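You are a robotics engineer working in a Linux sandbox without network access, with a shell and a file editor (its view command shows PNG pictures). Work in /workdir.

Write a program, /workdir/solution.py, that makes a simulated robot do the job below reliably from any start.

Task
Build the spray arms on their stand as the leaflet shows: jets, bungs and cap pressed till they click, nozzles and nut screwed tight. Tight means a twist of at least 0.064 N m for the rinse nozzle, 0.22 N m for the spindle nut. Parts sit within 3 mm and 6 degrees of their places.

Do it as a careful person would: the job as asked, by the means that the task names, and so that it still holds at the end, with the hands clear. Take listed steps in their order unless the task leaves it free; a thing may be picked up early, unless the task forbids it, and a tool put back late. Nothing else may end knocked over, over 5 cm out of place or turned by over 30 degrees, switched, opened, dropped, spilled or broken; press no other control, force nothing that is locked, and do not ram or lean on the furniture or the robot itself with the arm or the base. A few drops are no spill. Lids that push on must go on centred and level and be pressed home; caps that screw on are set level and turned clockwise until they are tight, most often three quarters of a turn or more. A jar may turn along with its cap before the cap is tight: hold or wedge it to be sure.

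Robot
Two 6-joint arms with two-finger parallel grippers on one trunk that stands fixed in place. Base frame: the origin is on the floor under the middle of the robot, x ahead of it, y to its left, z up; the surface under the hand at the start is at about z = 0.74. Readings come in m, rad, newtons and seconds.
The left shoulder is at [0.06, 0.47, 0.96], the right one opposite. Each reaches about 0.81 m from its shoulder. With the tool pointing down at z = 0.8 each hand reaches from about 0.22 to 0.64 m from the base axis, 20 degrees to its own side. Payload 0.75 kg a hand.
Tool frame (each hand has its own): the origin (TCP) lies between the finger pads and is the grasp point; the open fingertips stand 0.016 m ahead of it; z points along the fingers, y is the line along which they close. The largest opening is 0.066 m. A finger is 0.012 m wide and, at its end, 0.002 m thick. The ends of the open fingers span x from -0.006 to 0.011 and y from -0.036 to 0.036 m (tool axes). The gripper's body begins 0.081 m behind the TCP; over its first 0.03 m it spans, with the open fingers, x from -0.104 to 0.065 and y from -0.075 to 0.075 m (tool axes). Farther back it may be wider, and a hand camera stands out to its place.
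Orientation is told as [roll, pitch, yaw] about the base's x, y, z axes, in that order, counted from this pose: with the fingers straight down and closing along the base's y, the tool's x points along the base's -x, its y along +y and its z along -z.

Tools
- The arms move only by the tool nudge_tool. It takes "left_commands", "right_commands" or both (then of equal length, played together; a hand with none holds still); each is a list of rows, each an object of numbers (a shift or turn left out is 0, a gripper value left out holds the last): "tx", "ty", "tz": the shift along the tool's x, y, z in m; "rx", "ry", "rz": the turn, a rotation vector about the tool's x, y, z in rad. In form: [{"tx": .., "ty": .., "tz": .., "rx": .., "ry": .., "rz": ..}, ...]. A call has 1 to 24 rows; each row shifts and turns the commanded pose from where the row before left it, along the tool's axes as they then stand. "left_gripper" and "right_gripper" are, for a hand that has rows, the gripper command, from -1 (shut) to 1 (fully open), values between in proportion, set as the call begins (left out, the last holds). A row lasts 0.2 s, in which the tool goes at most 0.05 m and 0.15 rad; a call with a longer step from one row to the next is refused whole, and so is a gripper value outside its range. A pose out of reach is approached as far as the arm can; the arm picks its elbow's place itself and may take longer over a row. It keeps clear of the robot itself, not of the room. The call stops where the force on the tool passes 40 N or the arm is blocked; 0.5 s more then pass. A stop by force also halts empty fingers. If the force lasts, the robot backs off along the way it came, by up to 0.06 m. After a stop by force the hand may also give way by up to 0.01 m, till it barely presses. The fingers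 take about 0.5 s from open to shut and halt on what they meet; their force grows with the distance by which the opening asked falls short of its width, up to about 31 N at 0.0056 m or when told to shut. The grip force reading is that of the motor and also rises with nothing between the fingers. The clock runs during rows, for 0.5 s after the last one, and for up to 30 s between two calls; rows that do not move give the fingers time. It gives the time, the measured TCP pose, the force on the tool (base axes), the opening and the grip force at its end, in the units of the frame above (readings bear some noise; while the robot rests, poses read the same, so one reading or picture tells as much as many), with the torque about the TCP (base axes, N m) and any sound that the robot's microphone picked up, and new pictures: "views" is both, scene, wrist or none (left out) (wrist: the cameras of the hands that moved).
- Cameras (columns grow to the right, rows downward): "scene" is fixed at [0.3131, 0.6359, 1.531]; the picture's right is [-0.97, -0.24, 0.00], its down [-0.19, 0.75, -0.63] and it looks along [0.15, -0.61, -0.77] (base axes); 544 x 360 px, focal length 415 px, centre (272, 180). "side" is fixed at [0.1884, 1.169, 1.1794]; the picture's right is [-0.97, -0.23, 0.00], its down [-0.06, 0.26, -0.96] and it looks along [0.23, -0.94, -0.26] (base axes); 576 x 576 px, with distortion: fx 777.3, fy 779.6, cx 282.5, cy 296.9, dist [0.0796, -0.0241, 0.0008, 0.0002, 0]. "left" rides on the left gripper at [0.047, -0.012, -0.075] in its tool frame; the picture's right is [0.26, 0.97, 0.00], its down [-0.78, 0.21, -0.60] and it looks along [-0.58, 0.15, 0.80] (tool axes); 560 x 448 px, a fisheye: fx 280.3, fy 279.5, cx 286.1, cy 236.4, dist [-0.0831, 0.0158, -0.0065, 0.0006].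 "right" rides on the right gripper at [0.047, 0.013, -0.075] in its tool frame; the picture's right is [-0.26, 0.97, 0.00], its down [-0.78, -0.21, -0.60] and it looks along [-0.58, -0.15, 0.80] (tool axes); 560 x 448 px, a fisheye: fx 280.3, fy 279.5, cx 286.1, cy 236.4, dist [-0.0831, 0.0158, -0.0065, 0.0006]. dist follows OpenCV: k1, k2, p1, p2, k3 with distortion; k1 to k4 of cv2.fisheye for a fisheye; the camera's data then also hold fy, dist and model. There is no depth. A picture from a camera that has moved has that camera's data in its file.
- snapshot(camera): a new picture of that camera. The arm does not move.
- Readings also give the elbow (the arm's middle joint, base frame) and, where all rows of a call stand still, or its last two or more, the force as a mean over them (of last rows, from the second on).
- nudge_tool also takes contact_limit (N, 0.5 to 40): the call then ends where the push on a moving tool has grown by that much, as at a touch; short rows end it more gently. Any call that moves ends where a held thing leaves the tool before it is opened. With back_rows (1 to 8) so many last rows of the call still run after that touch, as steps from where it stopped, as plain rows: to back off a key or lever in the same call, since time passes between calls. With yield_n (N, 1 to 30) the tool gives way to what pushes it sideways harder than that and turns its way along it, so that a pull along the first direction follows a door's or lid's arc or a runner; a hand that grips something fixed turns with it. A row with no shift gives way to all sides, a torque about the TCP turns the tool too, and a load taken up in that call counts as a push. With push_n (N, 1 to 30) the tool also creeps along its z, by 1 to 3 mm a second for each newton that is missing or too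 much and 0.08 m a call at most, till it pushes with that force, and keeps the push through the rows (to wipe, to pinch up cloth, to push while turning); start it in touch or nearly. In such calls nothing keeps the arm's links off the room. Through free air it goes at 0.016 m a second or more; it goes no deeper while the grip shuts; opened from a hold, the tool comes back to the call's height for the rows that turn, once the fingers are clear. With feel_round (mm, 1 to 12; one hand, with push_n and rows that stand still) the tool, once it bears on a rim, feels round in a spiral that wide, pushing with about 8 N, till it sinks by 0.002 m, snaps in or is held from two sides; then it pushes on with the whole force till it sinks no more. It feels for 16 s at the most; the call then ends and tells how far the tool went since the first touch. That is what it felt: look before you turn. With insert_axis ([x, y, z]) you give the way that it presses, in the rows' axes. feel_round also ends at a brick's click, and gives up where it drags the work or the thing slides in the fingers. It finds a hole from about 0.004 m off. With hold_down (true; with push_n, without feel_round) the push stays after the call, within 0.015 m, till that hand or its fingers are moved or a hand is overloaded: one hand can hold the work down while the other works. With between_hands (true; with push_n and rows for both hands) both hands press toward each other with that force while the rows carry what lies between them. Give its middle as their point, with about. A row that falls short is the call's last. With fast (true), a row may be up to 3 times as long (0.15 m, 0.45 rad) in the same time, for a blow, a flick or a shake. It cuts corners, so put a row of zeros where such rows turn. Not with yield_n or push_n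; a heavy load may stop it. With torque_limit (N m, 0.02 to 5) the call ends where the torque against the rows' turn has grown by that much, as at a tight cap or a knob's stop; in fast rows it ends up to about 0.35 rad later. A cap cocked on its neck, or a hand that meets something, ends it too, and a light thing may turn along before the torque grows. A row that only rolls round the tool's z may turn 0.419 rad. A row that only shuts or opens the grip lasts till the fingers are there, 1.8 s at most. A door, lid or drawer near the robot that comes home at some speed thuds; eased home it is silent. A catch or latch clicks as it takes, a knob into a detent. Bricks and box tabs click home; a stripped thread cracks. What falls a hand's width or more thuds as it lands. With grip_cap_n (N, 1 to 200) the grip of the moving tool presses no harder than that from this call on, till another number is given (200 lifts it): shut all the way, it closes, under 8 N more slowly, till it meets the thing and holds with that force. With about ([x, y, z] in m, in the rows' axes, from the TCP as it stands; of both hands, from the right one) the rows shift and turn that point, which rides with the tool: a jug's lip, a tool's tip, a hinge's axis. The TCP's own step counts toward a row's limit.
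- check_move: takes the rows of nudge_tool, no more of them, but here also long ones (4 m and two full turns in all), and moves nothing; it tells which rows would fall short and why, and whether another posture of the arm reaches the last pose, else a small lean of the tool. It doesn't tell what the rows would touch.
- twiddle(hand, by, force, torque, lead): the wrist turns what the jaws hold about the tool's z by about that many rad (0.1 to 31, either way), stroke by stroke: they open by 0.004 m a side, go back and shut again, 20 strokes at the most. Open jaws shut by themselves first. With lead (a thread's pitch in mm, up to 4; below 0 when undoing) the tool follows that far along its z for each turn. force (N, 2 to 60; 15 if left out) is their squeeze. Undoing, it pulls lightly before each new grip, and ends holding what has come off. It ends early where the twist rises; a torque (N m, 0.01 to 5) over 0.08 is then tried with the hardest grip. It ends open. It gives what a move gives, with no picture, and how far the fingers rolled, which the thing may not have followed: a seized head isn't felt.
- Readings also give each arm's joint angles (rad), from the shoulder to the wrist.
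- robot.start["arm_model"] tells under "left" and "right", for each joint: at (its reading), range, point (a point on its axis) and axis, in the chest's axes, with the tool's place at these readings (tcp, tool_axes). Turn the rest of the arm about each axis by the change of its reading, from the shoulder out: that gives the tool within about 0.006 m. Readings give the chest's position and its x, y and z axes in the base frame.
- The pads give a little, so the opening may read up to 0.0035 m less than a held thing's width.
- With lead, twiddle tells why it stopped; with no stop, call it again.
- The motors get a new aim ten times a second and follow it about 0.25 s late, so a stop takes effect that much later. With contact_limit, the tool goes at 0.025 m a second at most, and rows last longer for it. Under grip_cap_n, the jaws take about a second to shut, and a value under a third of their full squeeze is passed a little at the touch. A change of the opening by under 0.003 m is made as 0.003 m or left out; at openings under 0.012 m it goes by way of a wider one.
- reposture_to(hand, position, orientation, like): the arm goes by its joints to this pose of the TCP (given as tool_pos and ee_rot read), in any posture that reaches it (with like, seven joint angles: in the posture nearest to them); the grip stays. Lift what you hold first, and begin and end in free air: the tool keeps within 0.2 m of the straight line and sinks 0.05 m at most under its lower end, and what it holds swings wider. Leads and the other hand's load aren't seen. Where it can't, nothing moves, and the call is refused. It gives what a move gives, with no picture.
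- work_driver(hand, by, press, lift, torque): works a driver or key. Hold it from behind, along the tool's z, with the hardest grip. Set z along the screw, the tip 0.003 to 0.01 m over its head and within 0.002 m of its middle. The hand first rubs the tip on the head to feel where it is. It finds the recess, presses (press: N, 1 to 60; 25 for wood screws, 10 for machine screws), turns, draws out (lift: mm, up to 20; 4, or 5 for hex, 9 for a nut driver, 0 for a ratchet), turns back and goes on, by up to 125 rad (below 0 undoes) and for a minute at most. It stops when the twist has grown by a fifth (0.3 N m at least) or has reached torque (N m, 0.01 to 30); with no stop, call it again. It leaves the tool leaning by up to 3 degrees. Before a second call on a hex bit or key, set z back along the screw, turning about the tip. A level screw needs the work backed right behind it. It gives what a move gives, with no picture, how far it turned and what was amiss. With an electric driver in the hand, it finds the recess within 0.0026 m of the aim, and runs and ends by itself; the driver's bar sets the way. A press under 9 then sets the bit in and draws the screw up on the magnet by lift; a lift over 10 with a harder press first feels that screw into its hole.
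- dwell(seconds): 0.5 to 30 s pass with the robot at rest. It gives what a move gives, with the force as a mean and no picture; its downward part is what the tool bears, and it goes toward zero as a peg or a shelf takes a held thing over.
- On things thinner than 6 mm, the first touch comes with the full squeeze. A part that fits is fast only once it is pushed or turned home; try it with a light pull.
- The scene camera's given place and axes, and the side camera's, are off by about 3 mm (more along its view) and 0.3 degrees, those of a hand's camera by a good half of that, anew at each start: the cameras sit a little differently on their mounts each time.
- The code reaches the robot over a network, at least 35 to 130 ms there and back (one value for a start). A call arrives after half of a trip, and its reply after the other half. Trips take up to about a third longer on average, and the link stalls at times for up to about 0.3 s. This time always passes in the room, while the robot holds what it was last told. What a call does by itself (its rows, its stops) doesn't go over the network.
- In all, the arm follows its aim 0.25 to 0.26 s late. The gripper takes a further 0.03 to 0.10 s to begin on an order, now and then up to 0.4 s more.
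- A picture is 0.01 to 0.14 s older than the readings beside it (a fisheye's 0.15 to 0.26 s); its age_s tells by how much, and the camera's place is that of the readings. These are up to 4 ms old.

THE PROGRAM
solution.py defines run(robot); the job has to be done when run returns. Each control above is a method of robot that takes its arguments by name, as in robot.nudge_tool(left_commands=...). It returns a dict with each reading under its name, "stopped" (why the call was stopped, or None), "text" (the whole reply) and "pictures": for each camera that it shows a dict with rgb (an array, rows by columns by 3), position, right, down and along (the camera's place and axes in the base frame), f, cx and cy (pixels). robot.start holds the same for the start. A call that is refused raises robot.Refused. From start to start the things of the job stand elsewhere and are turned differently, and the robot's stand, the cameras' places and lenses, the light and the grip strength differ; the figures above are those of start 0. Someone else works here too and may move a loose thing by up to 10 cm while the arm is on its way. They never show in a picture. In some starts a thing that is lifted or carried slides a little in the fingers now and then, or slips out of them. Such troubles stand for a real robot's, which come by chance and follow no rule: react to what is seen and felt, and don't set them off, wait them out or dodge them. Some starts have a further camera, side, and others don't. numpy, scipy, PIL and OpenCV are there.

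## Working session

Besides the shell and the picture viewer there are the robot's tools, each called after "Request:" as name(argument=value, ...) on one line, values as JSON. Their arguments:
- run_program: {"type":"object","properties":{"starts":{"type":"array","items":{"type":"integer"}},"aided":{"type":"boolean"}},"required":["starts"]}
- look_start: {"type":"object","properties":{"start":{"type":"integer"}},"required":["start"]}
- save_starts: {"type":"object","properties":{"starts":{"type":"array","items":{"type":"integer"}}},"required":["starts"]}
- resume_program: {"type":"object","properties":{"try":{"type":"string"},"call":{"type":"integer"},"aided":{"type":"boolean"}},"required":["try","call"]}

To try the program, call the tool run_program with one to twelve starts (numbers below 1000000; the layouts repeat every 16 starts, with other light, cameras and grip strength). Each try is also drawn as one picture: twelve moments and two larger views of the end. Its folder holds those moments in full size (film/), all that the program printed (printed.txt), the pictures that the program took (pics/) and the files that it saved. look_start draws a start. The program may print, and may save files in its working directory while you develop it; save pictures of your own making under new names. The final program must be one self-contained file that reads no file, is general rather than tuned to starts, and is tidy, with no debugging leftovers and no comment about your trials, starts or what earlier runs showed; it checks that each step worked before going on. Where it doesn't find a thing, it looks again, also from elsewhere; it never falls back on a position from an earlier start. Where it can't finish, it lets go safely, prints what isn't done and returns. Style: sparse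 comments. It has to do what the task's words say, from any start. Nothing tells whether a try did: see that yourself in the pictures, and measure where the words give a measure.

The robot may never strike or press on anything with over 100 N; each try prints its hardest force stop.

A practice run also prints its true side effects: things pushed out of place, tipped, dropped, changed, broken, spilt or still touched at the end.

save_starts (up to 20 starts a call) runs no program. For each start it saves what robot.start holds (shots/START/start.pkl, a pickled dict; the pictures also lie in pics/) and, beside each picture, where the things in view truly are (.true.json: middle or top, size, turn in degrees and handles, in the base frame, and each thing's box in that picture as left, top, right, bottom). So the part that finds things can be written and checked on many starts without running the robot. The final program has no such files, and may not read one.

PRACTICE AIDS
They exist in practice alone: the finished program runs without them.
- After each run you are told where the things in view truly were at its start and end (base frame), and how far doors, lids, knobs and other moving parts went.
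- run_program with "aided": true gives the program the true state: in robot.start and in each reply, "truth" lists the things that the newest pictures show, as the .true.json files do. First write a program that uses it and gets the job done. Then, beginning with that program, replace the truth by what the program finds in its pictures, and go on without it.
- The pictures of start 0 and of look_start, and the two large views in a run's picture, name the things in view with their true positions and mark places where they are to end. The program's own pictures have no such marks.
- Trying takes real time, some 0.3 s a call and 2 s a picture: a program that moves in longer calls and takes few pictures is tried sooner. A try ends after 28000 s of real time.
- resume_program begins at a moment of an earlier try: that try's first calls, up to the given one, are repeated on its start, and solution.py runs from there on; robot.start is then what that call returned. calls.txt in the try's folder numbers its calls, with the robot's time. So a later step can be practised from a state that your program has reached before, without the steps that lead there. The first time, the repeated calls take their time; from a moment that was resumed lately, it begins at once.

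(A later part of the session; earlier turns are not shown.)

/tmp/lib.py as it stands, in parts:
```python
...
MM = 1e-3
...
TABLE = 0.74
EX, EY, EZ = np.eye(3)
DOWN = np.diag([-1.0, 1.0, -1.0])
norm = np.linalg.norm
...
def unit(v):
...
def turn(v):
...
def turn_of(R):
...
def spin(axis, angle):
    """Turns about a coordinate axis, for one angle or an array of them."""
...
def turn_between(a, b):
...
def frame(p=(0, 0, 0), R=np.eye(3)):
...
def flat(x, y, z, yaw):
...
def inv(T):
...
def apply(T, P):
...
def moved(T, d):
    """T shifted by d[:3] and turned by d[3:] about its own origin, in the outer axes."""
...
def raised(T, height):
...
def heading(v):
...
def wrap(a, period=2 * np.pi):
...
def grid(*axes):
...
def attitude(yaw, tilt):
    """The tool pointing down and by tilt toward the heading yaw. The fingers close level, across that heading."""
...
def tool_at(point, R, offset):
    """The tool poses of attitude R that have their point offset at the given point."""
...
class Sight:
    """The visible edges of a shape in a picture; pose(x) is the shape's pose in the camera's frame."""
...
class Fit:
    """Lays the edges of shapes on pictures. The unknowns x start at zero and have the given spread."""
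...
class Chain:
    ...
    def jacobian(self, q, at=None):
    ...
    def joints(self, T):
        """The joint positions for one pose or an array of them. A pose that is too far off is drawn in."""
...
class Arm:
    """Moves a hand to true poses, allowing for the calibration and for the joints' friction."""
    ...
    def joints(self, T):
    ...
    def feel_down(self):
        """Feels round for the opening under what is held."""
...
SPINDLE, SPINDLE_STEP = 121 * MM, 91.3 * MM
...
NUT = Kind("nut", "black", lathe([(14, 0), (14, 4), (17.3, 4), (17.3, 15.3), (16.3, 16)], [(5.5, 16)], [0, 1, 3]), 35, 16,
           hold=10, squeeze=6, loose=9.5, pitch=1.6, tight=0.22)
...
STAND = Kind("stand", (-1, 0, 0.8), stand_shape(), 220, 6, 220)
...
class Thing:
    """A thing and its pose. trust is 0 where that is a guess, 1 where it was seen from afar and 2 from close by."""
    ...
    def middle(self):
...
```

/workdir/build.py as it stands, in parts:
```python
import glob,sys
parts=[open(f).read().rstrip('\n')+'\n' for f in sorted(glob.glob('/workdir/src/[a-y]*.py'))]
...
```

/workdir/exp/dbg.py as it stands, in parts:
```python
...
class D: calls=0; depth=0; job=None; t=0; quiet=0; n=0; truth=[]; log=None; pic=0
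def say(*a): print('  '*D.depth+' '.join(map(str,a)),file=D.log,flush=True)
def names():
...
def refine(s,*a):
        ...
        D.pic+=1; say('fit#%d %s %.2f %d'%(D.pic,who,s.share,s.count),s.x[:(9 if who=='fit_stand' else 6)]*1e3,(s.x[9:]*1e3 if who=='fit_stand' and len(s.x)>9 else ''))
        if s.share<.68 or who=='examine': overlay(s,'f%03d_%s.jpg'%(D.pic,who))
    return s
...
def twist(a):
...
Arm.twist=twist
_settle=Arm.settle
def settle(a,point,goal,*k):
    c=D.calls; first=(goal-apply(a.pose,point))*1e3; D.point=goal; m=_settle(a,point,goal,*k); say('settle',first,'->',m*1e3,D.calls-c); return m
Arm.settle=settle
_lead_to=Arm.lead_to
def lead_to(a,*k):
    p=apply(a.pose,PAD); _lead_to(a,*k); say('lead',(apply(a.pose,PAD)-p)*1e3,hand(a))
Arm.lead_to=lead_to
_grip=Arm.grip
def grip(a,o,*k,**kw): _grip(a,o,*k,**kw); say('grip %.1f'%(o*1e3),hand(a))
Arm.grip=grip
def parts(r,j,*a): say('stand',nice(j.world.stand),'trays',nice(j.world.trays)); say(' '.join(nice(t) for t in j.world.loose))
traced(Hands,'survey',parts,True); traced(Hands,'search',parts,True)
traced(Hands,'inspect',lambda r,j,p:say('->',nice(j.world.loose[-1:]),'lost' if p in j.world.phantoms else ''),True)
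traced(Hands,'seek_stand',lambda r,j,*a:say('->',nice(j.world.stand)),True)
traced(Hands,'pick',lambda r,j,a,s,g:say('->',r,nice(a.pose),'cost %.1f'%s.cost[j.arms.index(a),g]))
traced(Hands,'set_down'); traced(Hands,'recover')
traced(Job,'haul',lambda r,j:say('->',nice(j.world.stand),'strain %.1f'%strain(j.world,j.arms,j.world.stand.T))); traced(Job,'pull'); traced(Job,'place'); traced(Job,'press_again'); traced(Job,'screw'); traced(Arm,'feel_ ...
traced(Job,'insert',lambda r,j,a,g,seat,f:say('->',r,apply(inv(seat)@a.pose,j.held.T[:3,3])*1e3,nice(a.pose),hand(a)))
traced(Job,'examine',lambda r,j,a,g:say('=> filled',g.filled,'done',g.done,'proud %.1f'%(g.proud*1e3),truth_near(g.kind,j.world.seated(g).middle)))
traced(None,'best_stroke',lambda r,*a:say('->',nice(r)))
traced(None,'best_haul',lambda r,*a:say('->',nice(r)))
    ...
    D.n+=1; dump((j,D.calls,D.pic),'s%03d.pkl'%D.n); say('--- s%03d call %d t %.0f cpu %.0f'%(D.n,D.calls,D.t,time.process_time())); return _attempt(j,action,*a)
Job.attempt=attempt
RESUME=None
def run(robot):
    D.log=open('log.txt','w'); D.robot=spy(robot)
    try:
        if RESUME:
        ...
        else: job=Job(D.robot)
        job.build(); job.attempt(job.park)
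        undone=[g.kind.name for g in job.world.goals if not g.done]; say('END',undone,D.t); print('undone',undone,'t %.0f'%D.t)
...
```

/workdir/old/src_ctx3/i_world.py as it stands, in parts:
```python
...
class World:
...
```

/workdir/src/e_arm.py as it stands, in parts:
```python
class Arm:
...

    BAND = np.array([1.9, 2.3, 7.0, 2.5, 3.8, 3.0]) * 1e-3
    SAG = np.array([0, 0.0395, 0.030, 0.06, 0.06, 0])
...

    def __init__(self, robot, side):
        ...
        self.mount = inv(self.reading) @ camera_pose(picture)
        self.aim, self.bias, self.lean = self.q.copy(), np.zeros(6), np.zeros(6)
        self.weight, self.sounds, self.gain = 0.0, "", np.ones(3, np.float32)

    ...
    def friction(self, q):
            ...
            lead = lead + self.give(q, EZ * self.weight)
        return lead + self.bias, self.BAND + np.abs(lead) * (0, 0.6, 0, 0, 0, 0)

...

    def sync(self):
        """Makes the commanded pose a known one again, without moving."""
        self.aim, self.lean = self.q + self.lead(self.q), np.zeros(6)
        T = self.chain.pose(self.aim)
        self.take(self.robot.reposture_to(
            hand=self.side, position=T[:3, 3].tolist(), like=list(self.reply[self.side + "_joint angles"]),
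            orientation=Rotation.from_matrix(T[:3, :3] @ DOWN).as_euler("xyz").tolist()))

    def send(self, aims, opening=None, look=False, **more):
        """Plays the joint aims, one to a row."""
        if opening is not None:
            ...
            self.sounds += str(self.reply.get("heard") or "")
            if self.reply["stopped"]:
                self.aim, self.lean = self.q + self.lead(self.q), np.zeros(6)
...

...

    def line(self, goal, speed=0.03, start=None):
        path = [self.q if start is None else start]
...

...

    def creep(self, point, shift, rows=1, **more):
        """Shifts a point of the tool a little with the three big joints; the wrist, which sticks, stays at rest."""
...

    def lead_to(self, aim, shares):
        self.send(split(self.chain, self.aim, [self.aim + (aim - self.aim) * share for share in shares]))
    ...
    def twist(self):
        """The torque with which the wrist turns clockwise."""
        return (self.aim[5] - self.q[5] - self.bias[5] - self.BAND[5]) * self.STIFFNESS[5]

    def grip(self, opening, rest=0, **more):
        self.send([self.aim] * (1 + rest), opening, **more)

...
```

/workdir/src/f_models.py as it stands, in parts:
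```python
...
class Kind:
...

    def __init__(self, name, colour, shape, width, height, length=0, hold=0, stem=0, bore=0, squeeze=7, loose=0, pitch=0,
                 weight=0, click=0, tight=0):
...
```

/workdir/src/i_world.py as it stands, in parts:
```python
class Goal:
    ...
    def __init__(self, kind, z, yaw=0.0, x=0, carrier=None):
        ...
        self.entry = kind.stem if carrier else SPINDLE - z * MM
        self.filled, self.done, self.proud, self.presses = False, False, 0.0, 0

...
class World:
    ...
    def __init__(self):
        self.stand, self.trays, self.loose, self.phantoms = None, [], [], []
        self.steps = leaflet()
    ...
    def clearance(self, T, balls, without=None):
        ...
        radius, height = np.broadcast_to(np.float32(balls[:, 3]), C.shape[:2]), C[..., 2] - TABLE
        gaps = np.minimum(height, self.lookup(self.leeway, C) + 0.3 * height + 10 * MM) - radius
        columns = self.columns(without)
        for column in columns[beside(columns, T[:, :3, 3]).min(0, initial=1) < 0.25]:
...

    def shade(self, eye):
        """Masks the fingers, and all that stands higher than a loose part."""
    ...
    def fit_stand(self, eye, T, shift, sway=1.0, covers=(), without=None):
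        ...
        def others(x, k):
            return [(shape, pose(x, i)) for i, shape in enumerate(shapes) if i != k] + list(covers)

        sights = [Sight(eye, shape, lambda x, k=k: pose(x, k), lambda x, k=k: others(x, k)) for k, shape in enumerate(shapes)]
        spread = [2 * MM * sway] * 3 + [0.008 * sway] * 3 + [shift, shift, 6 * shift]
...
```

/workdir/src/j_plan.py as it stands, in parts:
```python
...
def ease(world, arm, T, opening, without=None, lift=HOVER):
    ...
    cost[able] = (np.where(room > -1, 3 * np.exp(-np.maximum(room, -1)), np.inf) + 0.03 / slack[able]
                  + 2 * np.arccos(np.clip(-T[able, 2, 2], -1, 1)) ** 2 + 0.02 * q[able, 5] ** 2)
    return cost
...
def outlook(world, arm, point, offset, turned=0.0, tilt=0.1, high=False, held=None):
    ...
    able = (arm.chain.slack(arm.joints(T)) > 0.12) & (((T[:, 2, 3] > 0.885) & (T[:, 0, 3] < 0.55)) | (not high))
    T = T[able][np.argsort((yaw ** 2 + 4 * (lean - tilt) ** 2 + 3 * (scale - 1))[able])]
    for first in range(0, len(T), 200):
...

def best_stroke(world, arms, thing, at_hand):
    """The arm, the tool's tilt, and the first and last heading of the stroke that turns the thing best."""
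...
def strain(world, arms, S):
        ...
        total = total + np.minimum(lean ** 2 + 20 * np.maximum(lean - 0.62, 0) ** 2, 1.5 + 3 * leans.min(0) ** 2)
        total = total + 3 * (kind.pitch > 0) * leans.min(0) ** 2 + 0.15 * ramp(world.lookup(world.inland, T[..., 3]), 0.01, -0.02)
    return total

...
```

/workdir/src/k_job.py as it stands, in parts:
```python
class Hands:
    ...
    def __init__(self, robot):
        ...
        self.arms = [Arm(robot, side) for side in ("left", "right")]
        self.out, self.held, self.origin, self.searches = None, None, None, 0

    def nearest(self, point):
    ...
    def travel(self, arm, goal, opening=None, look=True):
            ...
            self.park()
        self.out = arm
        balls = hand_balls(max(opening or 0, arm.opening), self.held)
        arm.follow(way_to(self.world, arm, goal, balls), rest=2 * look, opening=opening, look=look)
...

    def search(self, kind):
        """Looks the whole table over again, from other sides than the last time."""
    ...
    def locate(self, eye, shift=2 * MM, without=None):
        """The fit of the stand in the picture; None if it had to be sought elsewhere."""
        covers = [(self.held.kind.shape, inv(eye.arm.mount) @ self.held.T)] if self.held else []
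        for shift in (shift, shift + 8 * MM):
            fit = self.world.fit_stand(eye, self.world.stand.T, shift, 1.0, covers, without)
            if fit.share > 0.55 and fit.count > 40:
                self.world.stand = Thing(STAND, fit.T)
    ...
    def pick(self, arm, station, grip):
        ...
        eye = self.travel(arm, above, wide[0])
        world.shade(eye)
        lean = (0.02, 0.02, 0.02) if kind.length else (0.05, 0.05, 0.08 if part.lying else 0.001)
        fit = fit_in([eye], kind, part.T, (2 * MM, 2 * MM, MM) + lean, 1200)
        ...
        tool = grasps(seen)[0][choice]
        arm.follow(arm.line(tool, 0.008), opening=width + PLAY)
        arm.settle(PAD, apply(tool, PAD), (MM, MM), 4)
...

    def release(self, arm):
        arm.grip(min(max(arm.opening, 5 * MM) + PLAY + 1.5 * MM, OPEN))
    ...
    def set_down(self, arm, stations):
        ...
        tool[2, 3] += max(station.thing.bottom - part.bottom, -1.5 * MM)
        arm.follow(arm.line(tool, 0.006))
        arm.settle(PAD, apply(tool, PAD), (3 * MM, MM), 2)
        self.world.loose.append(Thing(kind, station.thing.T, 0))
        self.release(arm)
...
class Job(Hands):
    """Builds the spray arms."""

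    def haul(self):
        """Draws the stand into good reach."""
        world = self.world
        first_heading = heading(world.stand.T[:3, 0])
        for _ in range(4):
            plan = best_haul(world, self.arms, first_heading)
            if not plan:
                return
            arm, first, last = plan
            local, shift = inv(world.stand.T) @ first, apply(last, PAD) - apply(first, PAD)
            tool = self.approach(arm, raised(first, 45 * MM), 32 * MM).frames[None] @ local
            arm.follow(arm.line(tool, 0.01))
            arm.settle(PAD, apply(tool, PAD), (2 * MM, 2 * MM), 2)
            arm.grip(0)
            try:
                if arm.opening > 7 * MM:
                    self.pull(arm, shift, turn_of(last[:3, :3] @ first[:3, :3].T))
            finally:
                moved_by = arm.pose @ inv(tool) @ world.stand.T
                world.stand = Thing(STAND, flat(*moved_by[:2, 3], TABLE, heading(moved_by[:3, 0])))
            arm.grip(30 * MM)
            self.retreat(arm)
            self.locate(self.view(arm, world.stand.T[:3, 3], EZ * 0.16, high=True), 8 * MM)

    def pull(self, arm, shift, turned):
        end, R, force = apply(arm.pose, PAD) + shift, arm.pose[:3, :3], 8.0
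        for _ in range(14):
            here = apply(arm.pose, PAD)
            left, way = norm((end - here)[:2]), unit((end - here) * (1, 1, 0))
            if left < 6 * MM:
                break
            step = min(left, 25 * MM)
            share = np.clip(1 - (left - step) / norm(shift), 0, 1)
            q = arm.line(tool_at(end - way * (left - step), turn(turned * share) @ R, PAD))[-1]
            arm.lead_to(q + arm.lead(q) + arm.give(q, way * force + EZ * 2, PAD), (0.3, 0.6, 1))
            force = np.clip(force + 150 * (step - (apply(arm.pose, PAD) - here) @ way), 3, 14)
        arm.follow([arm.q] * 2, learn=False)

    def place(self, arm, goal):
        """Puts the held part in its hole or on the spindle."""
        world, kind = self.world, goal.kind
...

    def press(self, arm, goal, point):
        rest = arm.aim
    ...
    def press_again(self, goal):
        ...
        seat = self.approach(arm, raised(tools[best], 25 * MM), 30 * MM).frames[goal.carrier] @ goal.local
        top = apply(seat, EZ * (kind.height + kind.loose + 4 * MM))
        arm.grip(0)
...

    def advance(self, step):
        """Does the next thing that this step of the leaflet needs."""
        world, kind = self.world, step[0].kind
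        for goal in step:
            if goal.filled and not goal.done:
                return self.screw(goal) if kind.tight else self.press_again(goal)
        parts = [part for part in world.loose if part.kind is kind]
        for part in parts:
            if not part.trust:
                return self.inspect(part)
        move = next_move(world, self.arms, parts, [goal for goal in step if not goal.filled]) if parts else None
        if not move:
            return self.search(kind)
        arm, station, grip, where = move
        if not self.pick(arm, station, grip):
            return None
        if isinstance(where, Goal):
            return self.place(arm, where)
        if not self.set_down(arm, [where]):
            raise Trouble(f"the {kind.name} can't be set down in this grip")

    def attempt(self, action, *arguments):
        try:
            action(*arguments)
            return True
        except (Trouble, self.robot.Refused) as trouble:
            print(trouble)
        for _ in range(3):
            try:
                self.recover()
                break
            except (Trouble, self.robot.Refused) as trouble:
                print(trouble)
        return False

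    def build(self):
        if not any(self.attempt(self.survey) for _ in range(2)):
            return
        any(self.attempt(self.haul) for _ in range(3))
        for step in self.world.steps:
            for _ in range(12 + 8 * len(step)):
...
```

```bash
cd /workdir && mkdir -p old/v1 && cp src/*.py exp/dbg.py old/v1/ && python3 - <<'EOF'
import re
def sub(path, old, new, count=1):
    s=open(path).read()
    assert s.count(old)>=1, (path, old[:60])
    assert count!=1 or s.count(old)==1, (path, old[:60], s.count(old))
    open(path,'w').write(s.replace(old,new))
def between(path, a, b, new):
    s=open(path).read(); i=s.index(a); j=s.index(b,i) if b else len(s)
    open(path,'w').write(s[:i]+new+s[j:])
open('ed.py','w').write('''def sub(path, old, new):
    path='/workdir/'+path; s=open(path).read()
    assert s.count(old)==1, (path, old[:70], s.count(old))
    open(path,'w').write(s.replace(old,new))
def between(path, a, b, new):
    path='/workdir/'+path; s=open(path).read(); assert s.count(a)==1,(a,s.count(a)); i=s.index(a); j=s.index(b,i) if b else len(s)
    open(path,'w').write(s[:i]+new+s[j:])
''')
A='src/e_arm.py'
sub(A,"BAND = np.array([1.9, 2.3, 7.0, 2.5, 3.8, 3.0]) * 1e-3","BAND = np.array([3.0, 3.5, 7.7, 3.6, 5.2, 4.1]) * 1e-3\n    RUN_UP = np.array([3.0, 0, 0, 4.0, -6.0, 5.0]) * 1e-3")
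sub(A,"        self.aim, self.bias, self.lean = self.q.copy(), np.zeros(6), np.zeros(6)\n        self.weight, self.sounds, self.gain = 0.0, \"\", np.ones(3, np.float32)",
 "        self.aim, self.weight, self.sounds, self.gain = self.q, 0.0, \"\", np.ones(3, np.float32)")
sub(A,"return lead + self.bias, self.BAND","return lead, self.BAND")
between(A,"    def sync(self):","    def send(",'''    def sync(self):
        """Makes the commanded pose a known one again, without moving."""
        self.aim = self.q + self.lead(self.q)
        T = self.chain.pose(self.aim)
        with contextlib.suppress(self.robot.Refused):
            self.take(self.robot.reposture_to(
                hand=self.side, position=T[:3, 3].tolist(), like=list(self.reply[self.side + "_joint angles"]),
                orientation=Rotation.from_matrix(T[:3, :3] @ DOWN).as_euler("xyz").tolist()))

''')
between(A,'''            if self.reply["stopped"]:''',"    def line(",'''            if self.reply["stopped"] or "out of reach" in self.reply["text"]:
                self.aim = self.q
                raise Trouble(f"the {self.side} arm fell short: {self.reply['stopped'] or 'out of reach'}")
        self.aim = aims[-1]

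    def follow(self, path, rest=0, learn=True, push=0.0, **more):
        """Goes through the joint positions. Each aim leads by the dead band on the side that the joint moves to.

        The commanded pose drifts; learn corrects the idea of it by the miss, and suits moves that end in free air.
        """
        aims, last = [], self.q
        lead, band = self.friction(self.q)
        lean = np.clip((self.aim - self.q - lead) / band, -1, 1)
        for q in path:
            lean = np.clip(lean + (q - last) / 0.0005, -1, 1)
            lead, band = self.friction(q)
            aims.append(q + lead + lean * band + (self.give(q, -EZ * push) if push else 0))
            last = q
        self.send(split(self.chain, self.aim, aims, 2.9 if more.get("fast") else 1) + aims[-1:] * rest, **more)
        if learn:
            self.aim = self.aim - 0.6 * np.clip(path[-1] - self.q, -0.015, 0.015)

''')
between(A,"    def creep(","    def lead_to(",'''    def sinking(self, q, point):
        """The rates at which the three big joints lower a point of the tool. The wrist, which sticks, stays at rest."""
        return np.r_[np.linalg.solve(self.chain.jacobian(q, apply(self.chain.pose(q), point))[:3, :3], -EZ), 0, 0, 0]

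    def settle(self, goal, point, tolerance, tries=4, **more):
        """Comes down to the pose, anew till a point of the tool is within a level and an upright tolerance."""
        q = self.line(goal)[-1]
        back = self.sinking(q, point) * 8 * MM + self.RUN_UP
        for _ in range(tries):
            miss = apply(goal, point) - apply(self.pose, point)
            if norm(miss[:2]) < tolerance[0] and abs(miss[2]) < tolerance[1]:
                break
            self.follow(self.line(self.pose_at(q - back), 0.01) + [q - back * share for share in (1, 0.5, 0.15, 0)], **more)

    def sink(self, point, depth):
        self.lead_to(self.aim + self.sinking(self.q, point) * depth, (0.3, 0.6, 1))

''')
sub(A,"(self.aim[5] - self.q[5] - self.bias[5] - self.BAND[5])","(self.aim[5] - self.q[5] - self.BAND[5])")
sub(A,'''    def grip(self, opening, rest=0, **more):
        self.send([self.aim] * (1 + rest), opening, **more)''','''    def grip(self, opening):
        self.send([self.aim], opening)''')

F='src/f_models.py'
sub(F,"bore=0, squeeze=7,","bore=0, squeeze=10,")

W='src/i_world.py'
sub(W,"        self.filled, self.done, self.proud, self.presses = False, False, 0.0, 0","        self.filled, self.done, self.proud, self.wound, self.tries = False, False, 0.0, 0.0, 0")
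sub(W,"self.stand, self.trays, self.loose, self.phantoms = None, [], [], []","self.stand, self.trays, self.loose, self.phantoms, self.mishaps = None, [], [], [], []")
sub(W,'''        gaps = np.minimum(height, self.lookup(self.leeway, C) + 0.3 * height + 10 * MM) - radius
''','''        trunk = np.minimum(outside(C[..., 0] - 0.19, C[..., 2] - 0.875), C[..., 0] - 0.157)
        gaps = np.minimum(np.minimum(height, trunk), self.lookup(self.leeway, C) + 0.3 * height + 10 * MM) - radius
''')
sub(W,'''    def shade(self, eye):''','''    def dislike(self, T):
        """How much each of the tool poses resembles those in which something went wrong."""
        return sum((norm(T[:, :2, 3] - bad[:2, 3], axis=1) < 0.02) * np.exp(8 * ((T * bad)[:, :3, :3].sum((1, 2)) - 3))
                   for bad in self.mishaps[-6:])

    def shade(self, eye):''')
sub(W,"for i, shape in enumerate(shapes) if i != k] + list(covers)","for i, shape in enumerate(shapes) if i != k]")
sub(W,"        sights = [Sight(eye, shape, lambda x, k=k: pose(x, k), lambda x, k=k: others(x, k)) for k, shape in enumerate(shapes)]",
 "        sights = [Sight(eye, shape, lambda x, k=k: pose(x, k), lambda x, k=k: others(x, k) + list(covers))\n                  for k, shape in enumerate(shapes)]")

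P='src/j_plan.py'
sub(P,"+ 0.02 * q[able, 5] ** 2)","+ 0.02 * q[able, 5] ** 2 + 1.5 * world.dislike(T[able]))")
sub(P,"np.argsort((yaw ** 2 + 4 * (lean - tilt) ** 2 + 3 * (scale - 1))[able])]","np.argsort((yaw ** 2 + 4 * (lean - tilt) ** 2 + 3 * (scale - 1) + 2 * world.dislike(T))[able])]")
sub(P,'''        total = total + 3 * (kind.pitch > 0) * leans.min(0) ** 2 + 0.15 * ramp(world.lookup(world.inland, T[..., 3]), 0.01, -0.02)
''','''        total = total + 3 * (kind.pitch > 0) * leans.min(0) ** 2 + 2 * ramp(T[..., 0, 3], 0.29, 0.19) ** 2
        total = total + 0.15 * ramp(world.lookup(world.inland, T[..., 3]), 0.01, -0.02)
''')
sub(P,'''def best_stroke(''','''def next_aim(misses):
    """The likeliest offset of a hole from where it was seen, given the offsets at which it is not."""
    P = np.stack(grid(*[np.linspace(-3, 3, 25) * MM] * 2), 1)
    cost = (norm(P, axis=1) / (1.8 * MM)) ** 2 + sum(3 * np.exp(-(norm(P - m, axis=1) / (1.5 * MM)) ** 2) for m in misses)
    return P[cost.argmin()]


def best_stroke(''')
EOF
sed -n '620,760p' <(cut -c1-150 runs/026_start10/log.txt | grep -v "fit#.*check_held\|fit#.*pick\|fit_stand") | cut -c1-130 | tail -75
```

```text
  settle [-2.  -0.3 -3.8] -> [-0.6 -1.5 -6.2] 2
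  grip 29.0 w32.3 g19 F[ 5.  5. -0.]
  twist 0.080 w32.3 g19 F[-3. -4.  3.] [ 1.6 -0.3  4.2]
  twist 0.148 w32.3 g19 F[-4. -8.  4.] [ 1.8 -1.5  3.8]
  grip 46.2 w46.2 g0 F[-3. -6.  0.]
  settle [-1.8 -0.3 -4.4] -> [-0.9 -0.2 -1.1] 1
  grip 29.0 w32.6 g21 F[-6. -5.  1.]
  twist 0.187 w32.6 g21 F[-0. -1.  1.] [ 0.7 -0.4  1.2]
  twist 0.178 w32.6 g21 F[-4. -6.  1.] [ 0.9 -1.4  0.9]
  grip 46.2 w45.9 g0 F[-3. -4.  0.]
  settle [-2.1 -0.2 -4.4] -> [-0.9  0.4 -0.7] 1
  grip 29.0 w33.0 g22 F[ 1. -1.  9.]
  twist 0.109 w33.0 g22 F[-3. -4.  1.] [ 0.6 -0.6  1. ]
  twist 0.163 w33.0 g22 F[-5. -6.  2.] [ 0.8 -1.2  0.7]
  grip 46.2 w45.9 g0 F[-2. -0.  1.]
  settle [-1.9 -0.3 -3.9] -> [-0.8  0.4 -0.7] 1
  grip 29.0 w32.6 g21 F[-1. -2.  7.]
  twist 0.062 w32.6 g21 F[-3. -3.  0.] [ 0.  -1.   0.7]
  twist 0.165 w32.3 g20 F[-6. -7.  2.] [ 0.2 -1.3  0.5]
  grip 46.2 w46.2 g0 F[0. 1. 2.]
  settle [-2.4  0.3 -4.7] -> [-1.   0.  -1.4] 1
  grip 29.0 w32.6 g18 F[-4. -4.  2.]
  twist 0.126 w32.6 g19 F[-4. -4.  2.] [ 0.8 -0.7  1.3]
  twist 0.234 w32.3 g18 F[-6. -8.  2.] [ 1.  -1.3  1.1]
  grip 46.2 w46.2 g0 F[-2. -1.  0.]
  settle [-2.5  0.3 -4.2] -> [-0.9 -0.4 -1.3] 2
  grip 29.0 w33.0 g22 F[-6. -5.  1.]
  twist 0.426 w32.6 g18 F[-4. -5.  2.] [ 0.1 -0.9  1.1]
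  grip 46.2 w45.9 g0 F[-2. -2.  0.]
  settle [-1.8 -0.6 -4.4] -> [-0.4 -0.5 -0.9] 2
  grip 29.0 w33.0 g22 F[-5. -6.  2.]
  twist 0.473 w32.6 g19 F[ 3.  3. -0.] [ 0.  -0.7  0.7]
  grip 46.2 w45.9 g0 F[ 3.  2. -1.]
  examine R goal nut x0 z92  @781 1483s
    fit#162 examine 0.74 64 [ 0.  -0.  -0.5 -7.9 -3.8 -0. ] 
    => filled True done True proud 0.0 []
--- s039 call 782 t 1485 cpu 137
pick R cap(595,-299,750 t0 h-0 tr1) 3  @782 1485s
  settle [-3.6 -0.5 -6.8] -> [-0.4 -0.4 -1. ] 4
  grip 14.4 w17.0 g13 F[1. 0. 1.]
  -> True [598,-298,796 y20 t15] cost 1.0
place R goal cap x0 z111  @790 1498s
  insert R goal cap x0 z111 [487,-25,850 y87 t0] False  @791 1503s
    settle [ 0.5 -0.9 -0.4] -> [0.2 0.2 0.5] 1
    -> False [ 0.1 -0.4 22. ] [487,-25,892 y48 t15] w17.0 g12 F[ 3.  3. -1.]
  insert R goal cap x0 z111 [487,-26,850 y87 t0] True  @796 1510s
    settle [-0.2 -0.9 -2.3] -> [-1.3 -1.  -1.1] 4
    feel_down   @802 1516s
      heard None stopped stopped in row 2 (right hand): it sank and bears again, or is held from two sides; the commanded pose is 
    feel_down   @805 1526s
      heard None stopped stopped in row 2 (right hand): it sank and bears again, or is held from two sides; the commanded pose is 
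    -> True [ 3.3 -2.  -3.8] [489,-23,866 y46 t18] w16.0 g12 F[3. 3. 1.]
  lead [-0.1 -0.4  0. ] w16.0 g12 F[1. 1. 4.]
  lead [-0.6 -0.6 -0.1] w16.0 g12 F[-1. -1.  5.]
  lead [-0.   0.  -0.2] w16.0 g12 F[ 3.  3. 10.]
  lead [-0.1 -0.  -0. ] w16.0 g12 F[ 1.  0. 11.]
  lead [-0.  -0.1 -0.1] w16.0 g12 F[ 0.  1. 13.]
  lead [0.3 0.1 0.6] w16.0 g12 F[-0. -0. -1.]
  grip 25.5 w26.2 g0 F[-2. -2. -1.]
  examine R goal cap x0 z111  @815 1547s
    fit#170 examine 0.84 70 [ 0.1 -0.  -0.6  2.1  1.3 -0. ] 
    => filled True done False proud 0.4 []
--- s040 call 816 t 1549 cpu 140
press_again goal cap x0 z111  @816 1549s
  grip 0.0 w0.0 g25 F[-5. -5. -2.]
  settle [-1.5  0.3 -4.2] -> [-1.5 -1.2 -9.7] 4
  lead [ -2.2  -1.9 -12.4] w0.0 g25 F[2. 2. 7.]
  heard snap stopped None @826
  lead [-0.8 -0.6  0.4] w0.0 g25 F[-2. -3.  7.]
  lead [1.2 0.8 3.4] w0.0 g25 F[-1. -1. -1.]
  examine R goal cap x0 z111  @828 1564s
    fit#173 examine 0.87 74 [ 0.2  0.   0.4  5.4  5.  -0. ] 
    => filled True done True proud 0.0 []
--- s041 call 829 t 1566 cpu 141
END [] 1569.0
```

```bash
cd /workdir && python3 - <<'EOF'
from ed import *
K='src/k_job.py'
sub(K,'''        self.out, self.held, self.origin, self.searches = None, None, None, 0
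''','''        self.out, self.held, self.origin, self.target, self.searches = None, None, None, np.eye(4), 0
''')
sub(K,'''        self.out = arm
        balls''','''        self.out, self.target = arm, goal
        balls''')
sub(K,'''        covers = [(self.held.kind.shape, inv(eye.arm.mount) @ self.held.T)] if self.held else []
''','''        covers = [(self.held.kind.shape, inv(eye.arm.mount) @ self.held.T)] if self.held else []
        if without and without.filled:
            covers.append((without.kind.shape, inv(eye.T) @ self.world.seated(without).T))
''')
sub(K,'''        world.shade(eye)
        lean =''','''        if part.bottom < TABLE + 20 * MM:
            world.shade(eye)
        lean =''')
between(K,'''        arm.follow(arm.line(tool, 0.008), opening=width + PLAY)''','''    def release(''','''        arm.settle(tool, PAD, (MM, 1.2 * MM), opening=width + PLAY)
        world.loose.remove(part)
        self.held, self.origin = Thing(kind, inv(arm.pose) @ seen.T), seen
        self.held.T[1, 3] -= self.held.middle[1]
        arm.grip(width - kind.squeeze)
        if not self.holding(arm) or not -4.5 * MM < arm.opening - width < 3 * MM:
            raise Trouble(f"the fingers missed the {kind.name}")
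        arm.weight = kind.weight
        arm.follow(arm.line(raised(arm.pose, 30 * MM), 0.008), rest=2, learn=False, look=True)
        self.check_held(arm.eye())
        return True

    def holding(self, arm):
        kind = self.held.kind
        return arm.opening > span(kind, grip_of(self.held.T[:3, 2])) - kind.squeeze + 1.2 * MM

''')
sub(K,'''        arm.follow(arm.line(tool, 0.006))
        arm.settle(PAD, apply(tool, PAD), (3 * MM, MM), 2)
''','''        arm.settle(tool, PAD, (3 * MM, 1.5 * MM), 2)
''')
between(K,'''    def haul(self):''','''    def press(self''','''    def haul(self):
        """Draws the stand into good reach."""
        world = self.world
        for _ in range(4):
            plan = best_haul(world, self.arms, self.first_heading)
            if not plan:
                return
            arm, first, last = plan
            local, shift = inv(world.stand.T) @ first, apply(last, PAD) - apply(first, PAD)
            tool = self.approach(arm, raised(first, 45 * MM), 32 * MM).frames[None] @ local
            arm.settle(tool, PAD, (2 * MM, 2 * MM), 2)
            arm.grip(0)
            if arm.opening > 7 * MM:
                with contextlib.suppress(Trouble):
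                    self.pull(arm, shift, turn_of(last[:3, :3] @ first[:3, :3].T))
            moved_to = arm.pose @ inv(tool) @ world.stand.T
            world.stand = Thing(STAND, flat(*moved_to[:2, 3], TABLE, heading(moved_to[:3, 0])))
            arm.grip(30 * MM)
            self.retreat(arm)
            self.locate(self.view(arm, world.stand.T[:3, 3], EZ * 0.16, high=True), 8 * MM)

    def pull(self, arm, shift, turned):
        end, R, force = apply(arm.pose, PAD) + shift, arm.pose[:3, :3], 9.0
        for _ in range(24):
            here = apply(arm.pose, PAD)
            left, way = (end - here) @ unit(shift), unit((end - here) * (1, 1, 0))
            if left < 8 * MM:
                break
            step = min(0.6 * left, 18 * MM)
            share = np.clip(1 - (left - step) / norm(shift), 0, 1)
            q = arm.line(tool_at(end - way * (left - step), turn(turned * share) @ R, PAD))[-1]
            lead = q + arm.give(q, way * force + EZ * 7, PAD) - arm.q
            lead *= min(1, 0.072 / norm(arm.chain.jacobian(q)[:3] @ lead))
            arm.lead_to(arm.q + arm.lead(q) + lead, (0.3, 0.6, 1))
            force = np.clip(force + 150 * (0.8 * step - (apply(arm.pose, PAD) - here) @ way), 3, 18)
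        arm.follow([arm.q] * 2, learn=False)

    def place(self, arm, goal):
        """Puts the held part in its hole or on the spindle."""
        world, kind = self.world, goal.kind
        for attempt in range(4):
            yaws = np.arange(2) * np.pi if kind.length else YAWS
            tools = world.pose(goal) @ frame(R=spin(2, yaws)) @ inv(self.held.T)
            cost = ease(world, arm, tools, kind.width + PLAY, lift=goal.entry + 12 * MM)
            if cost.min() == np.inf:
                raise Trouble(f"the {kind.name} can't be brought to its place in this grip")
            cost += 0.05 * np.abs(arm.joints(tools) - arm.q).max(1)
            fit = self.approach(arm, raised(tools[cost.argmin()], goal.entry + 12 * MM))
            arm.sounds = ""
            if self.insert(arm, goal, fit.frames[goal.carrier] @ goal.local, attempt > 1):
                goal.filled, goal.proud, goal.wound, self.held = True, kind.loose, 0.0, None
                if kind.click:
                    self.press(arm, goal, PAD)
                self.release(arm)
                return self.examine(arm, goal)
            world.mishaps.append(self.target)
        raise Trouble(f"the {kind.name} would not go on")

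    def insert(self, arm, goal, seat, feel):
        """Lowers the part to its seat, pecking round if it meets the rim, and tells whether it got there."""
        kind, tip, part = goal.kind, self.held.T[:3, 3], arm.pose @ self.held.T
        R = turn_between(part[:3, 2], seat[:3, 2]) @ part[:3, :3]
        if kind.length:
            R = spin(2, wrap(heading(seat[:3, 0]) - heading(R[:, 0]), np.pi)) @ R

        def tool(height, offset=(0, 0)):
            return frame(apply(seat, (*offset, height)), R) @ inv(self.held.T)

        def now():
            return apply(inv(seat) @ arm.pose, tip)

        def lower(height, passed):
            if now()[2] > height + 3 * MM:
                arm.follow(arm.line(tool(height), 0.008), learn=False)
            if now()[2] > passed and not goal.carrier:
                arm.feel_down()
            return now()[2] < passed

        misses, inside = [], goal.entry - 2.5 * MM
        while now()[2] > inside and len(misses) < 4:
            arm.settle(tool(goal.entry + 4 * MM, next_aim(misses)), tip, (0.7 * MM if goal.carrier else MM, 1.5 * MM), 3)
            arm.sink(tip, now()[2] - max(goal.entry - 8 * MM, kind.loose - 2 * MM))
            misses.append(now()[:2])
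            if feel and now()[2] > inside:
                arm.feel_down()
                break
        step = -1.0 if goal.carrier else SPINDLE_STEP - goal.local[2, 3]
        if (now()[2] < inside and (step < 3 * MM or lower(max(step - 8 * MM, -2 * MM), step - 2.5 * MM))
                and lower(kind.loose - 2 * MM, kind.loose + 3 * MM) and norm(now()[:2]) < 4 * MM):
            return True
        arm.follow(arm.line(tool(goal.entry + 12 * MM), 0.008), learn=False)
        return False

''')
between(K,'''        top = apply(seat, EZ * (kind.height + kind.loose + 4 * MM))''','''    def advance(''','''        top = apply(seat, EZ * (kind.height + max(goal.proud, kind.loose) + 4 * MM))
        arm.grip(0)
        arm.settle(tool_at(top, tools[best][:3, :3], tip), tip, (0.8 * MM, 1.5 * MM))
        arm.sounds = ""
        arm.sink(tip, 6 * MM + goal.proud)
        self.press(arm, goal, tip)
        self.retreat(arm)
        goal.tries += 1
        self.examine(arm, goal)

    def screw(self, goal):
        """Turns the part clockwise, stroke by stroke, down its thread and on while the fingers slip on it."""
        kind, part = goal.kind, self.world.seated(goal)
        arm, tilt, first, last = best_stroke(self.world, self.arms, part, self.out)
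        yaws = np.linspace(first, last, int((first - last) / (0.26 - 0.12 * abs(tilt))) + 2)
        height = (pad_points(part, np.array([tilt]))[0] - part.T[:3, 3])[2]
        opening, spare = kind.width + 1.4 * PLAY, 1.2 * kind.pitch + 0.3 * MM
        above = tool_at(apply(part.T, EZ * (height + 25 * MM)), attitude(first, tilt), PAD)
        seat = self.approach(arm, above, opening).frames[goal.carrier] @ goal.local
        left, slips, at = max(goal.proud, kind.loose - goal.wound) + spare, 0, 0
        for _ in range(16):
            point = apply(seat, EZ * (height + max(left - spare, 0)))
            tools = tool_at(point, attitude(yaws, tilt), PAD)
            path = list(np.unwrap(arm.joints(tools), axis=0))
            if at:
                arm.follow(path[at - 1::-1], rest=1, fast=True)
            arm.settle(tools[0], PAD, (1.5 * MM, 1.8 * MM), 3)
            arm.grip(kind.width - kind.squeeze)
            if not -4 * MM < arm.opening - kind.width < 2 * MM:
                raise Trouble(f"the fingers missed the {kind.name}")
            at, hard = 0, False
            while at < len(path) - 1 and not hard and (left > spare or at < 6):
                piece = path[at + 1:at + (4 if slips else 7)]
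                arm.follow(piece, rest=1, learn=False, fast=True, push=2.5)
                wound = len(piece) * (yaws[0] - yaws[1]) * kind.pitch / (2 * np.pi)
                at, left, goal.wound = at + len(piece), left - wound, goal.wound + wound
                hard = arm.twist() > 0.33
            slips = slips + 1 if hard else 0
            arm.grip(opening)
            if left < 0 or (slips > 2 and kind is NUT and left < spare + kind.pitch):
                goal.done, goal.tries = True, goal.tries + 1
                break
        goal.proud = max(left - spare, 0)
        self.retreat(arm)
        self.examine(arm, goal)

    def behold(self, arm, goal):
        """The pose, counted from its seat, of the part as seen from the side; None if there is no such part."""
        kind, point, found = goal.kind, self.world.seated(goal).middle, [(0.0, None)]
        facing = wrap(heading(-arm.pose[:3, 0]) - heading(point - arm.chain.shoulder))
        for turned in (facing, facing + 1.3, facing - 1.3):
            eye = self.view(arm, point, np.array([-0.06, 0, 0.04]) * (1.5 if kind.length else 1), turned, 0.1)
            stand = self.locate(eye, without=goal)
            for doubt, shift, lean in ((0, 0.4 * MM, 0.02), (0.12, 2 * MM, 0.01 if kind.length else 0.2)) * bool(stand):
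                seat = inv(eye.T) @ stand.frames[goal.carrier] @ goal.local
                start = frame(EZ * (goal.proud + shift))
                sight = Sight(eye, kind.shape, lambda x: seat @ moved(start, x), lambda x: stand.covers)
                fit = Fit([sight], (shift, shift, 2 * MM + shift, lean, lean, 0.015)).search().refine()
                found.append((fit.share * (fit.count > 25) - doubt, moved(start, fit.x)))
                if found[-1][0] > 0.62:
                    return found[-1][1]
        share, T = max(found, key=lambda fit: fit[0])
        return T if share > 0.5 else None

    def examine(self, arm, goal):
        """Checks that the part is in its place, and how high it sits."""
        world, kind, T = self.world, goal.kind, self.behold(arm, goal)
        expected = goal.filled
        goal.filled = T is not None and norm(T[:2, 3]) < 2.5 * MM and T[2, 3] < kind.loose + (5 if kind.click else 3.5) * MM
        goal.proud = max(T[2, 3], 0) if goal.filled else 0.0
        if kind.click:
            goal.done = goal.proud < (2.5 * MM if goal.done else 0.6 * kind.loose * (goal.tries > 1))
        elif kind.tight:
            goal.done = goal.done and goal.proud < min(0.5 + 0.5 * goal.tries, 2) * MM
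        goal.done = goal.filled and (goal.done or not (kind.click or kind.tight))
        if goal.done:
            goal.proud = 0.0
        elif not goal.filled and T is not None:
            world.loose.append(Thing(kind, world.pose(goal) @ T, 2))
        elif not goal.filled and expected:
            world.loose.append(Thing(kind, world.pose(goal), 0))

''')
between(K,'''    def advance(''',None,'''    def advance(self, step):
        """Does the next thing that this step of the leaflet needs."""
        world, kind = self.world, step[0].kind
        if self.held:
            return self.recover()
        for goal in step:
            if goal.filled and not goal.done:
                return self.screw(goal) if kind.tight else self.press_again(goal)
        parts, vacant = [part for part in world.loose if part.kind is kind], [goal for goal in step if not goal.filled]
        for part in parts:
            if not part.trust:
                return self.inspect(part)
        move = next_move(world, self.arms, parts, vacant) if parts else None
        if not move:
            self.search()
            for goal in vacant * all(part.kind is not kind or not part.trust for part in world.loose):
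                self.examine(self.nearest(world.pose(goal)[:3, 3]), goal)
            return None
        arm, station, grip, where = move
        if not self.pick(arm, station, grip):
            return None
        if isinstance(where, Goal):
            return self.place(arm, where)
        if not self.set_down(arm, [where]):
            raise Trouble(f"the {kind.name} can't be set down in this grip")

    def attempt(self, action, *arguments):
        """Runs the action, and frees the hand if it goes wrong."""
        for k, act in enumerate([lambda: action(*arguments)] + [self.recover] * 3):
            try:
                act()
                return k == 0
            except (Trouble, self.robot.Refused) as trouble:
                print(trouble)
                self.world.mishaps.append(self.target)
        return False

    def build(self):
        if not any(self.attempt(self.survey) for _ in range(2)):
            return
        self.first_heading = heading(self.world.stand.T[:3, 0])
        any(self.attempt(self.haul) for _ in range(3))
        for step in self.world.steps:
            self.searches, self.world.mishaps = 0, []
            for _ in range(16 + 8 * len(step)):
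                if self.searches < 5 and not all(goal.done for goal in step):
                    self.attempt(self.advance, step)
            if not all(goal.done for goal in step):
                return


def run(robot):
    job = Job(robot)
    job.build()
    job.attempt(job.park)
    undone = [goal.kind.name for goal in job.world.goals if not goal.done]
    print("Not done: " + ", ".join(undone) if undone else "The spray arms are built.")
''')
sub(K,"    def search(self, kind):","    def search(self):")
sub(K,'''    """Builds the spray arms."""

''','''    """Builds the spray arms."""

    first_heading = 0.0

''')
D='exp/dbg.py'
between(D,"_settle=Arm.settle","_lead_to=","""_settle=Arm.settle
def settle(a,goal,point,*k,**kw):
    D.point=apply(goal,point); D.track=[]; D.tp=point; first=(D.point-apply(a.pose,point))*1e3; _settle(a,goal,point,*k,**kw); say('settle',*(D.track or [first,'ok'])); D.track=None
Arm.settle=settle
_follow=Arm.follow
def follow(a,*k,**kw):
    _follow(a,*k,**kw)
    if D.track is not None: D.track.append((D.point-apply(a.pose,D.tp))*1e3)
Arm.follow=follow; D.track=None; D.seat=None
_sink=Arm.sink
def sink(a,point,depth):
    _sink(a,point,depth)
    if D.seat is not None: say('sunk',apply(inv(D.seat)@a.pose,point)*1e3)
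Arm.sink=sink
_insert=Job.insert
def insert(j,a,g,seat,f):
    D.seat=seat
    try: return _insert(j,a,g,seat,f)
    finally: D.seat=None
Job.insert=insert
""")
sub(D,"if s.share<.68 or who=='examine'","if s.share<.68 or who=='behold'")
sub(D,"Job.attempt=attempt\n","Job.attempt=attempt\n_print=print\ndef print(*a,**k):\n    if k or not isinstance(a[0],Exception): _print(*a,**k)\n")
sub(D,"def say(*a): print(","def say(*a): _print(")
sub(D,"        job.build(); job.attempt(job.park)","        if RESUME and RESUME[1]>2: job.first_heading=0\n        job.build(); job.attempt(job.park)")
EOF
python3 build.py exp/dbg.py && python3 -c "import solution" && cat p1.py
```

```text
from dev import *
KINDS={k.name:k for k in(JET,BUNG,NOZZLE,RING,SPACER,NUT,CAP,WIDE,NARROW)}
def world(n):
    arms,eyes,scene,stand,trays,last,tr=cached(n); w=World(); w.stand=Thing(STAND,stand.T); w.trays=[Thing(TRAYS[int(t.T[1,3]<0)],t.T) for t in trays]
    loose,w.inland,w.leeway=pickle.load(open(f'v/w{n}.pkl','rb')); w.loose=[Thing(KINDS[k],T).rested() for k,T in loose]
    return w,arms
def show(S): return '(%d,%d,%d)'%(S[0,3]*1e3,S[1,3]*1e3,heading(S[:3,0])/DEG)
def tiltof(T): return round(np.arcsin(np.clip(-T[2,0],-1,1))/DEG)
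def hauls(w,arms):
    s=show(w.stand.T)+' %.1f'%strain(w,arms,w.stand.T)
    h0=heading(w.stand.T[:3,0])
    for k in range(4):
        h=best_haul(w,arms,h0)
        if not h: break
        a,T0,T1=h; w.stand.T=T1@inv(T0)@w.stand.T; s+=' -%s%d-> %s %.1f'%(a.side[0],tiltof(T0),show(w.stand.T),strain(w,arms,w.stand.T))
    return s
if __name__=='__main__':
  for n in map(int,sys.argv[1:]):
    w,arms=world(n); t0=time.time(); print(n,hauls(w,arms),'%.1fs'%(time.time()-t0),flush=True)
    t0=time.time(); out=[]
    for step in w.steps:
        kind=step[0].kind; s=kind.name[:3]+':'
        for k in range(14):
            goals=[g for g in step if not g.filled]; parts=[p for p in w.loose if p.kind is kind]
            if not goals or not parts: break
            m=next_move(w,arms,parts,goals)
            if not m: s+=' STUCK'; break
            a,st,grip,dest=m; i=arms.index(a); w.loose.remove(st.thing); T=st.tools[st.choice[i,grip]]
            tag=' %s%s%d/%.1f'%(a.side[0],'L' if st.thing.lying else 'F' if st.thing.T[2,2]<0 else '',tiltof(T),st.cost[i,grip])+('e' if grip>=72 else '')
            if isinstance(dest,Goal):
                e=Station(w,arms,Thing(kind,w.pose(dest)),dest.entry+.012); dest.filled=True; s+=tag+'>%d/%.1f'%(tiltof(e.tools[e.choice[i,grip]]),e.cost[i,grip])
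                if kind.pitch:
                    b,t,y0,y1=best_stroke(w,arms,w.seated(dest),a); s+='[%s t%d %.1f]'%(b.side[0],round(t/DEG),y0-y1)
            else:
                w.loose.append(dest.thing); s+=tag+'>%s(%d,%d)'%('L' if dest.thing.lying else 'U',*dest.thing.middle[:2]*1e3)
        out.append(s)
    print('    '+' '.join(out),'%.0fs'%(time.time()-t0),flush=True)
```

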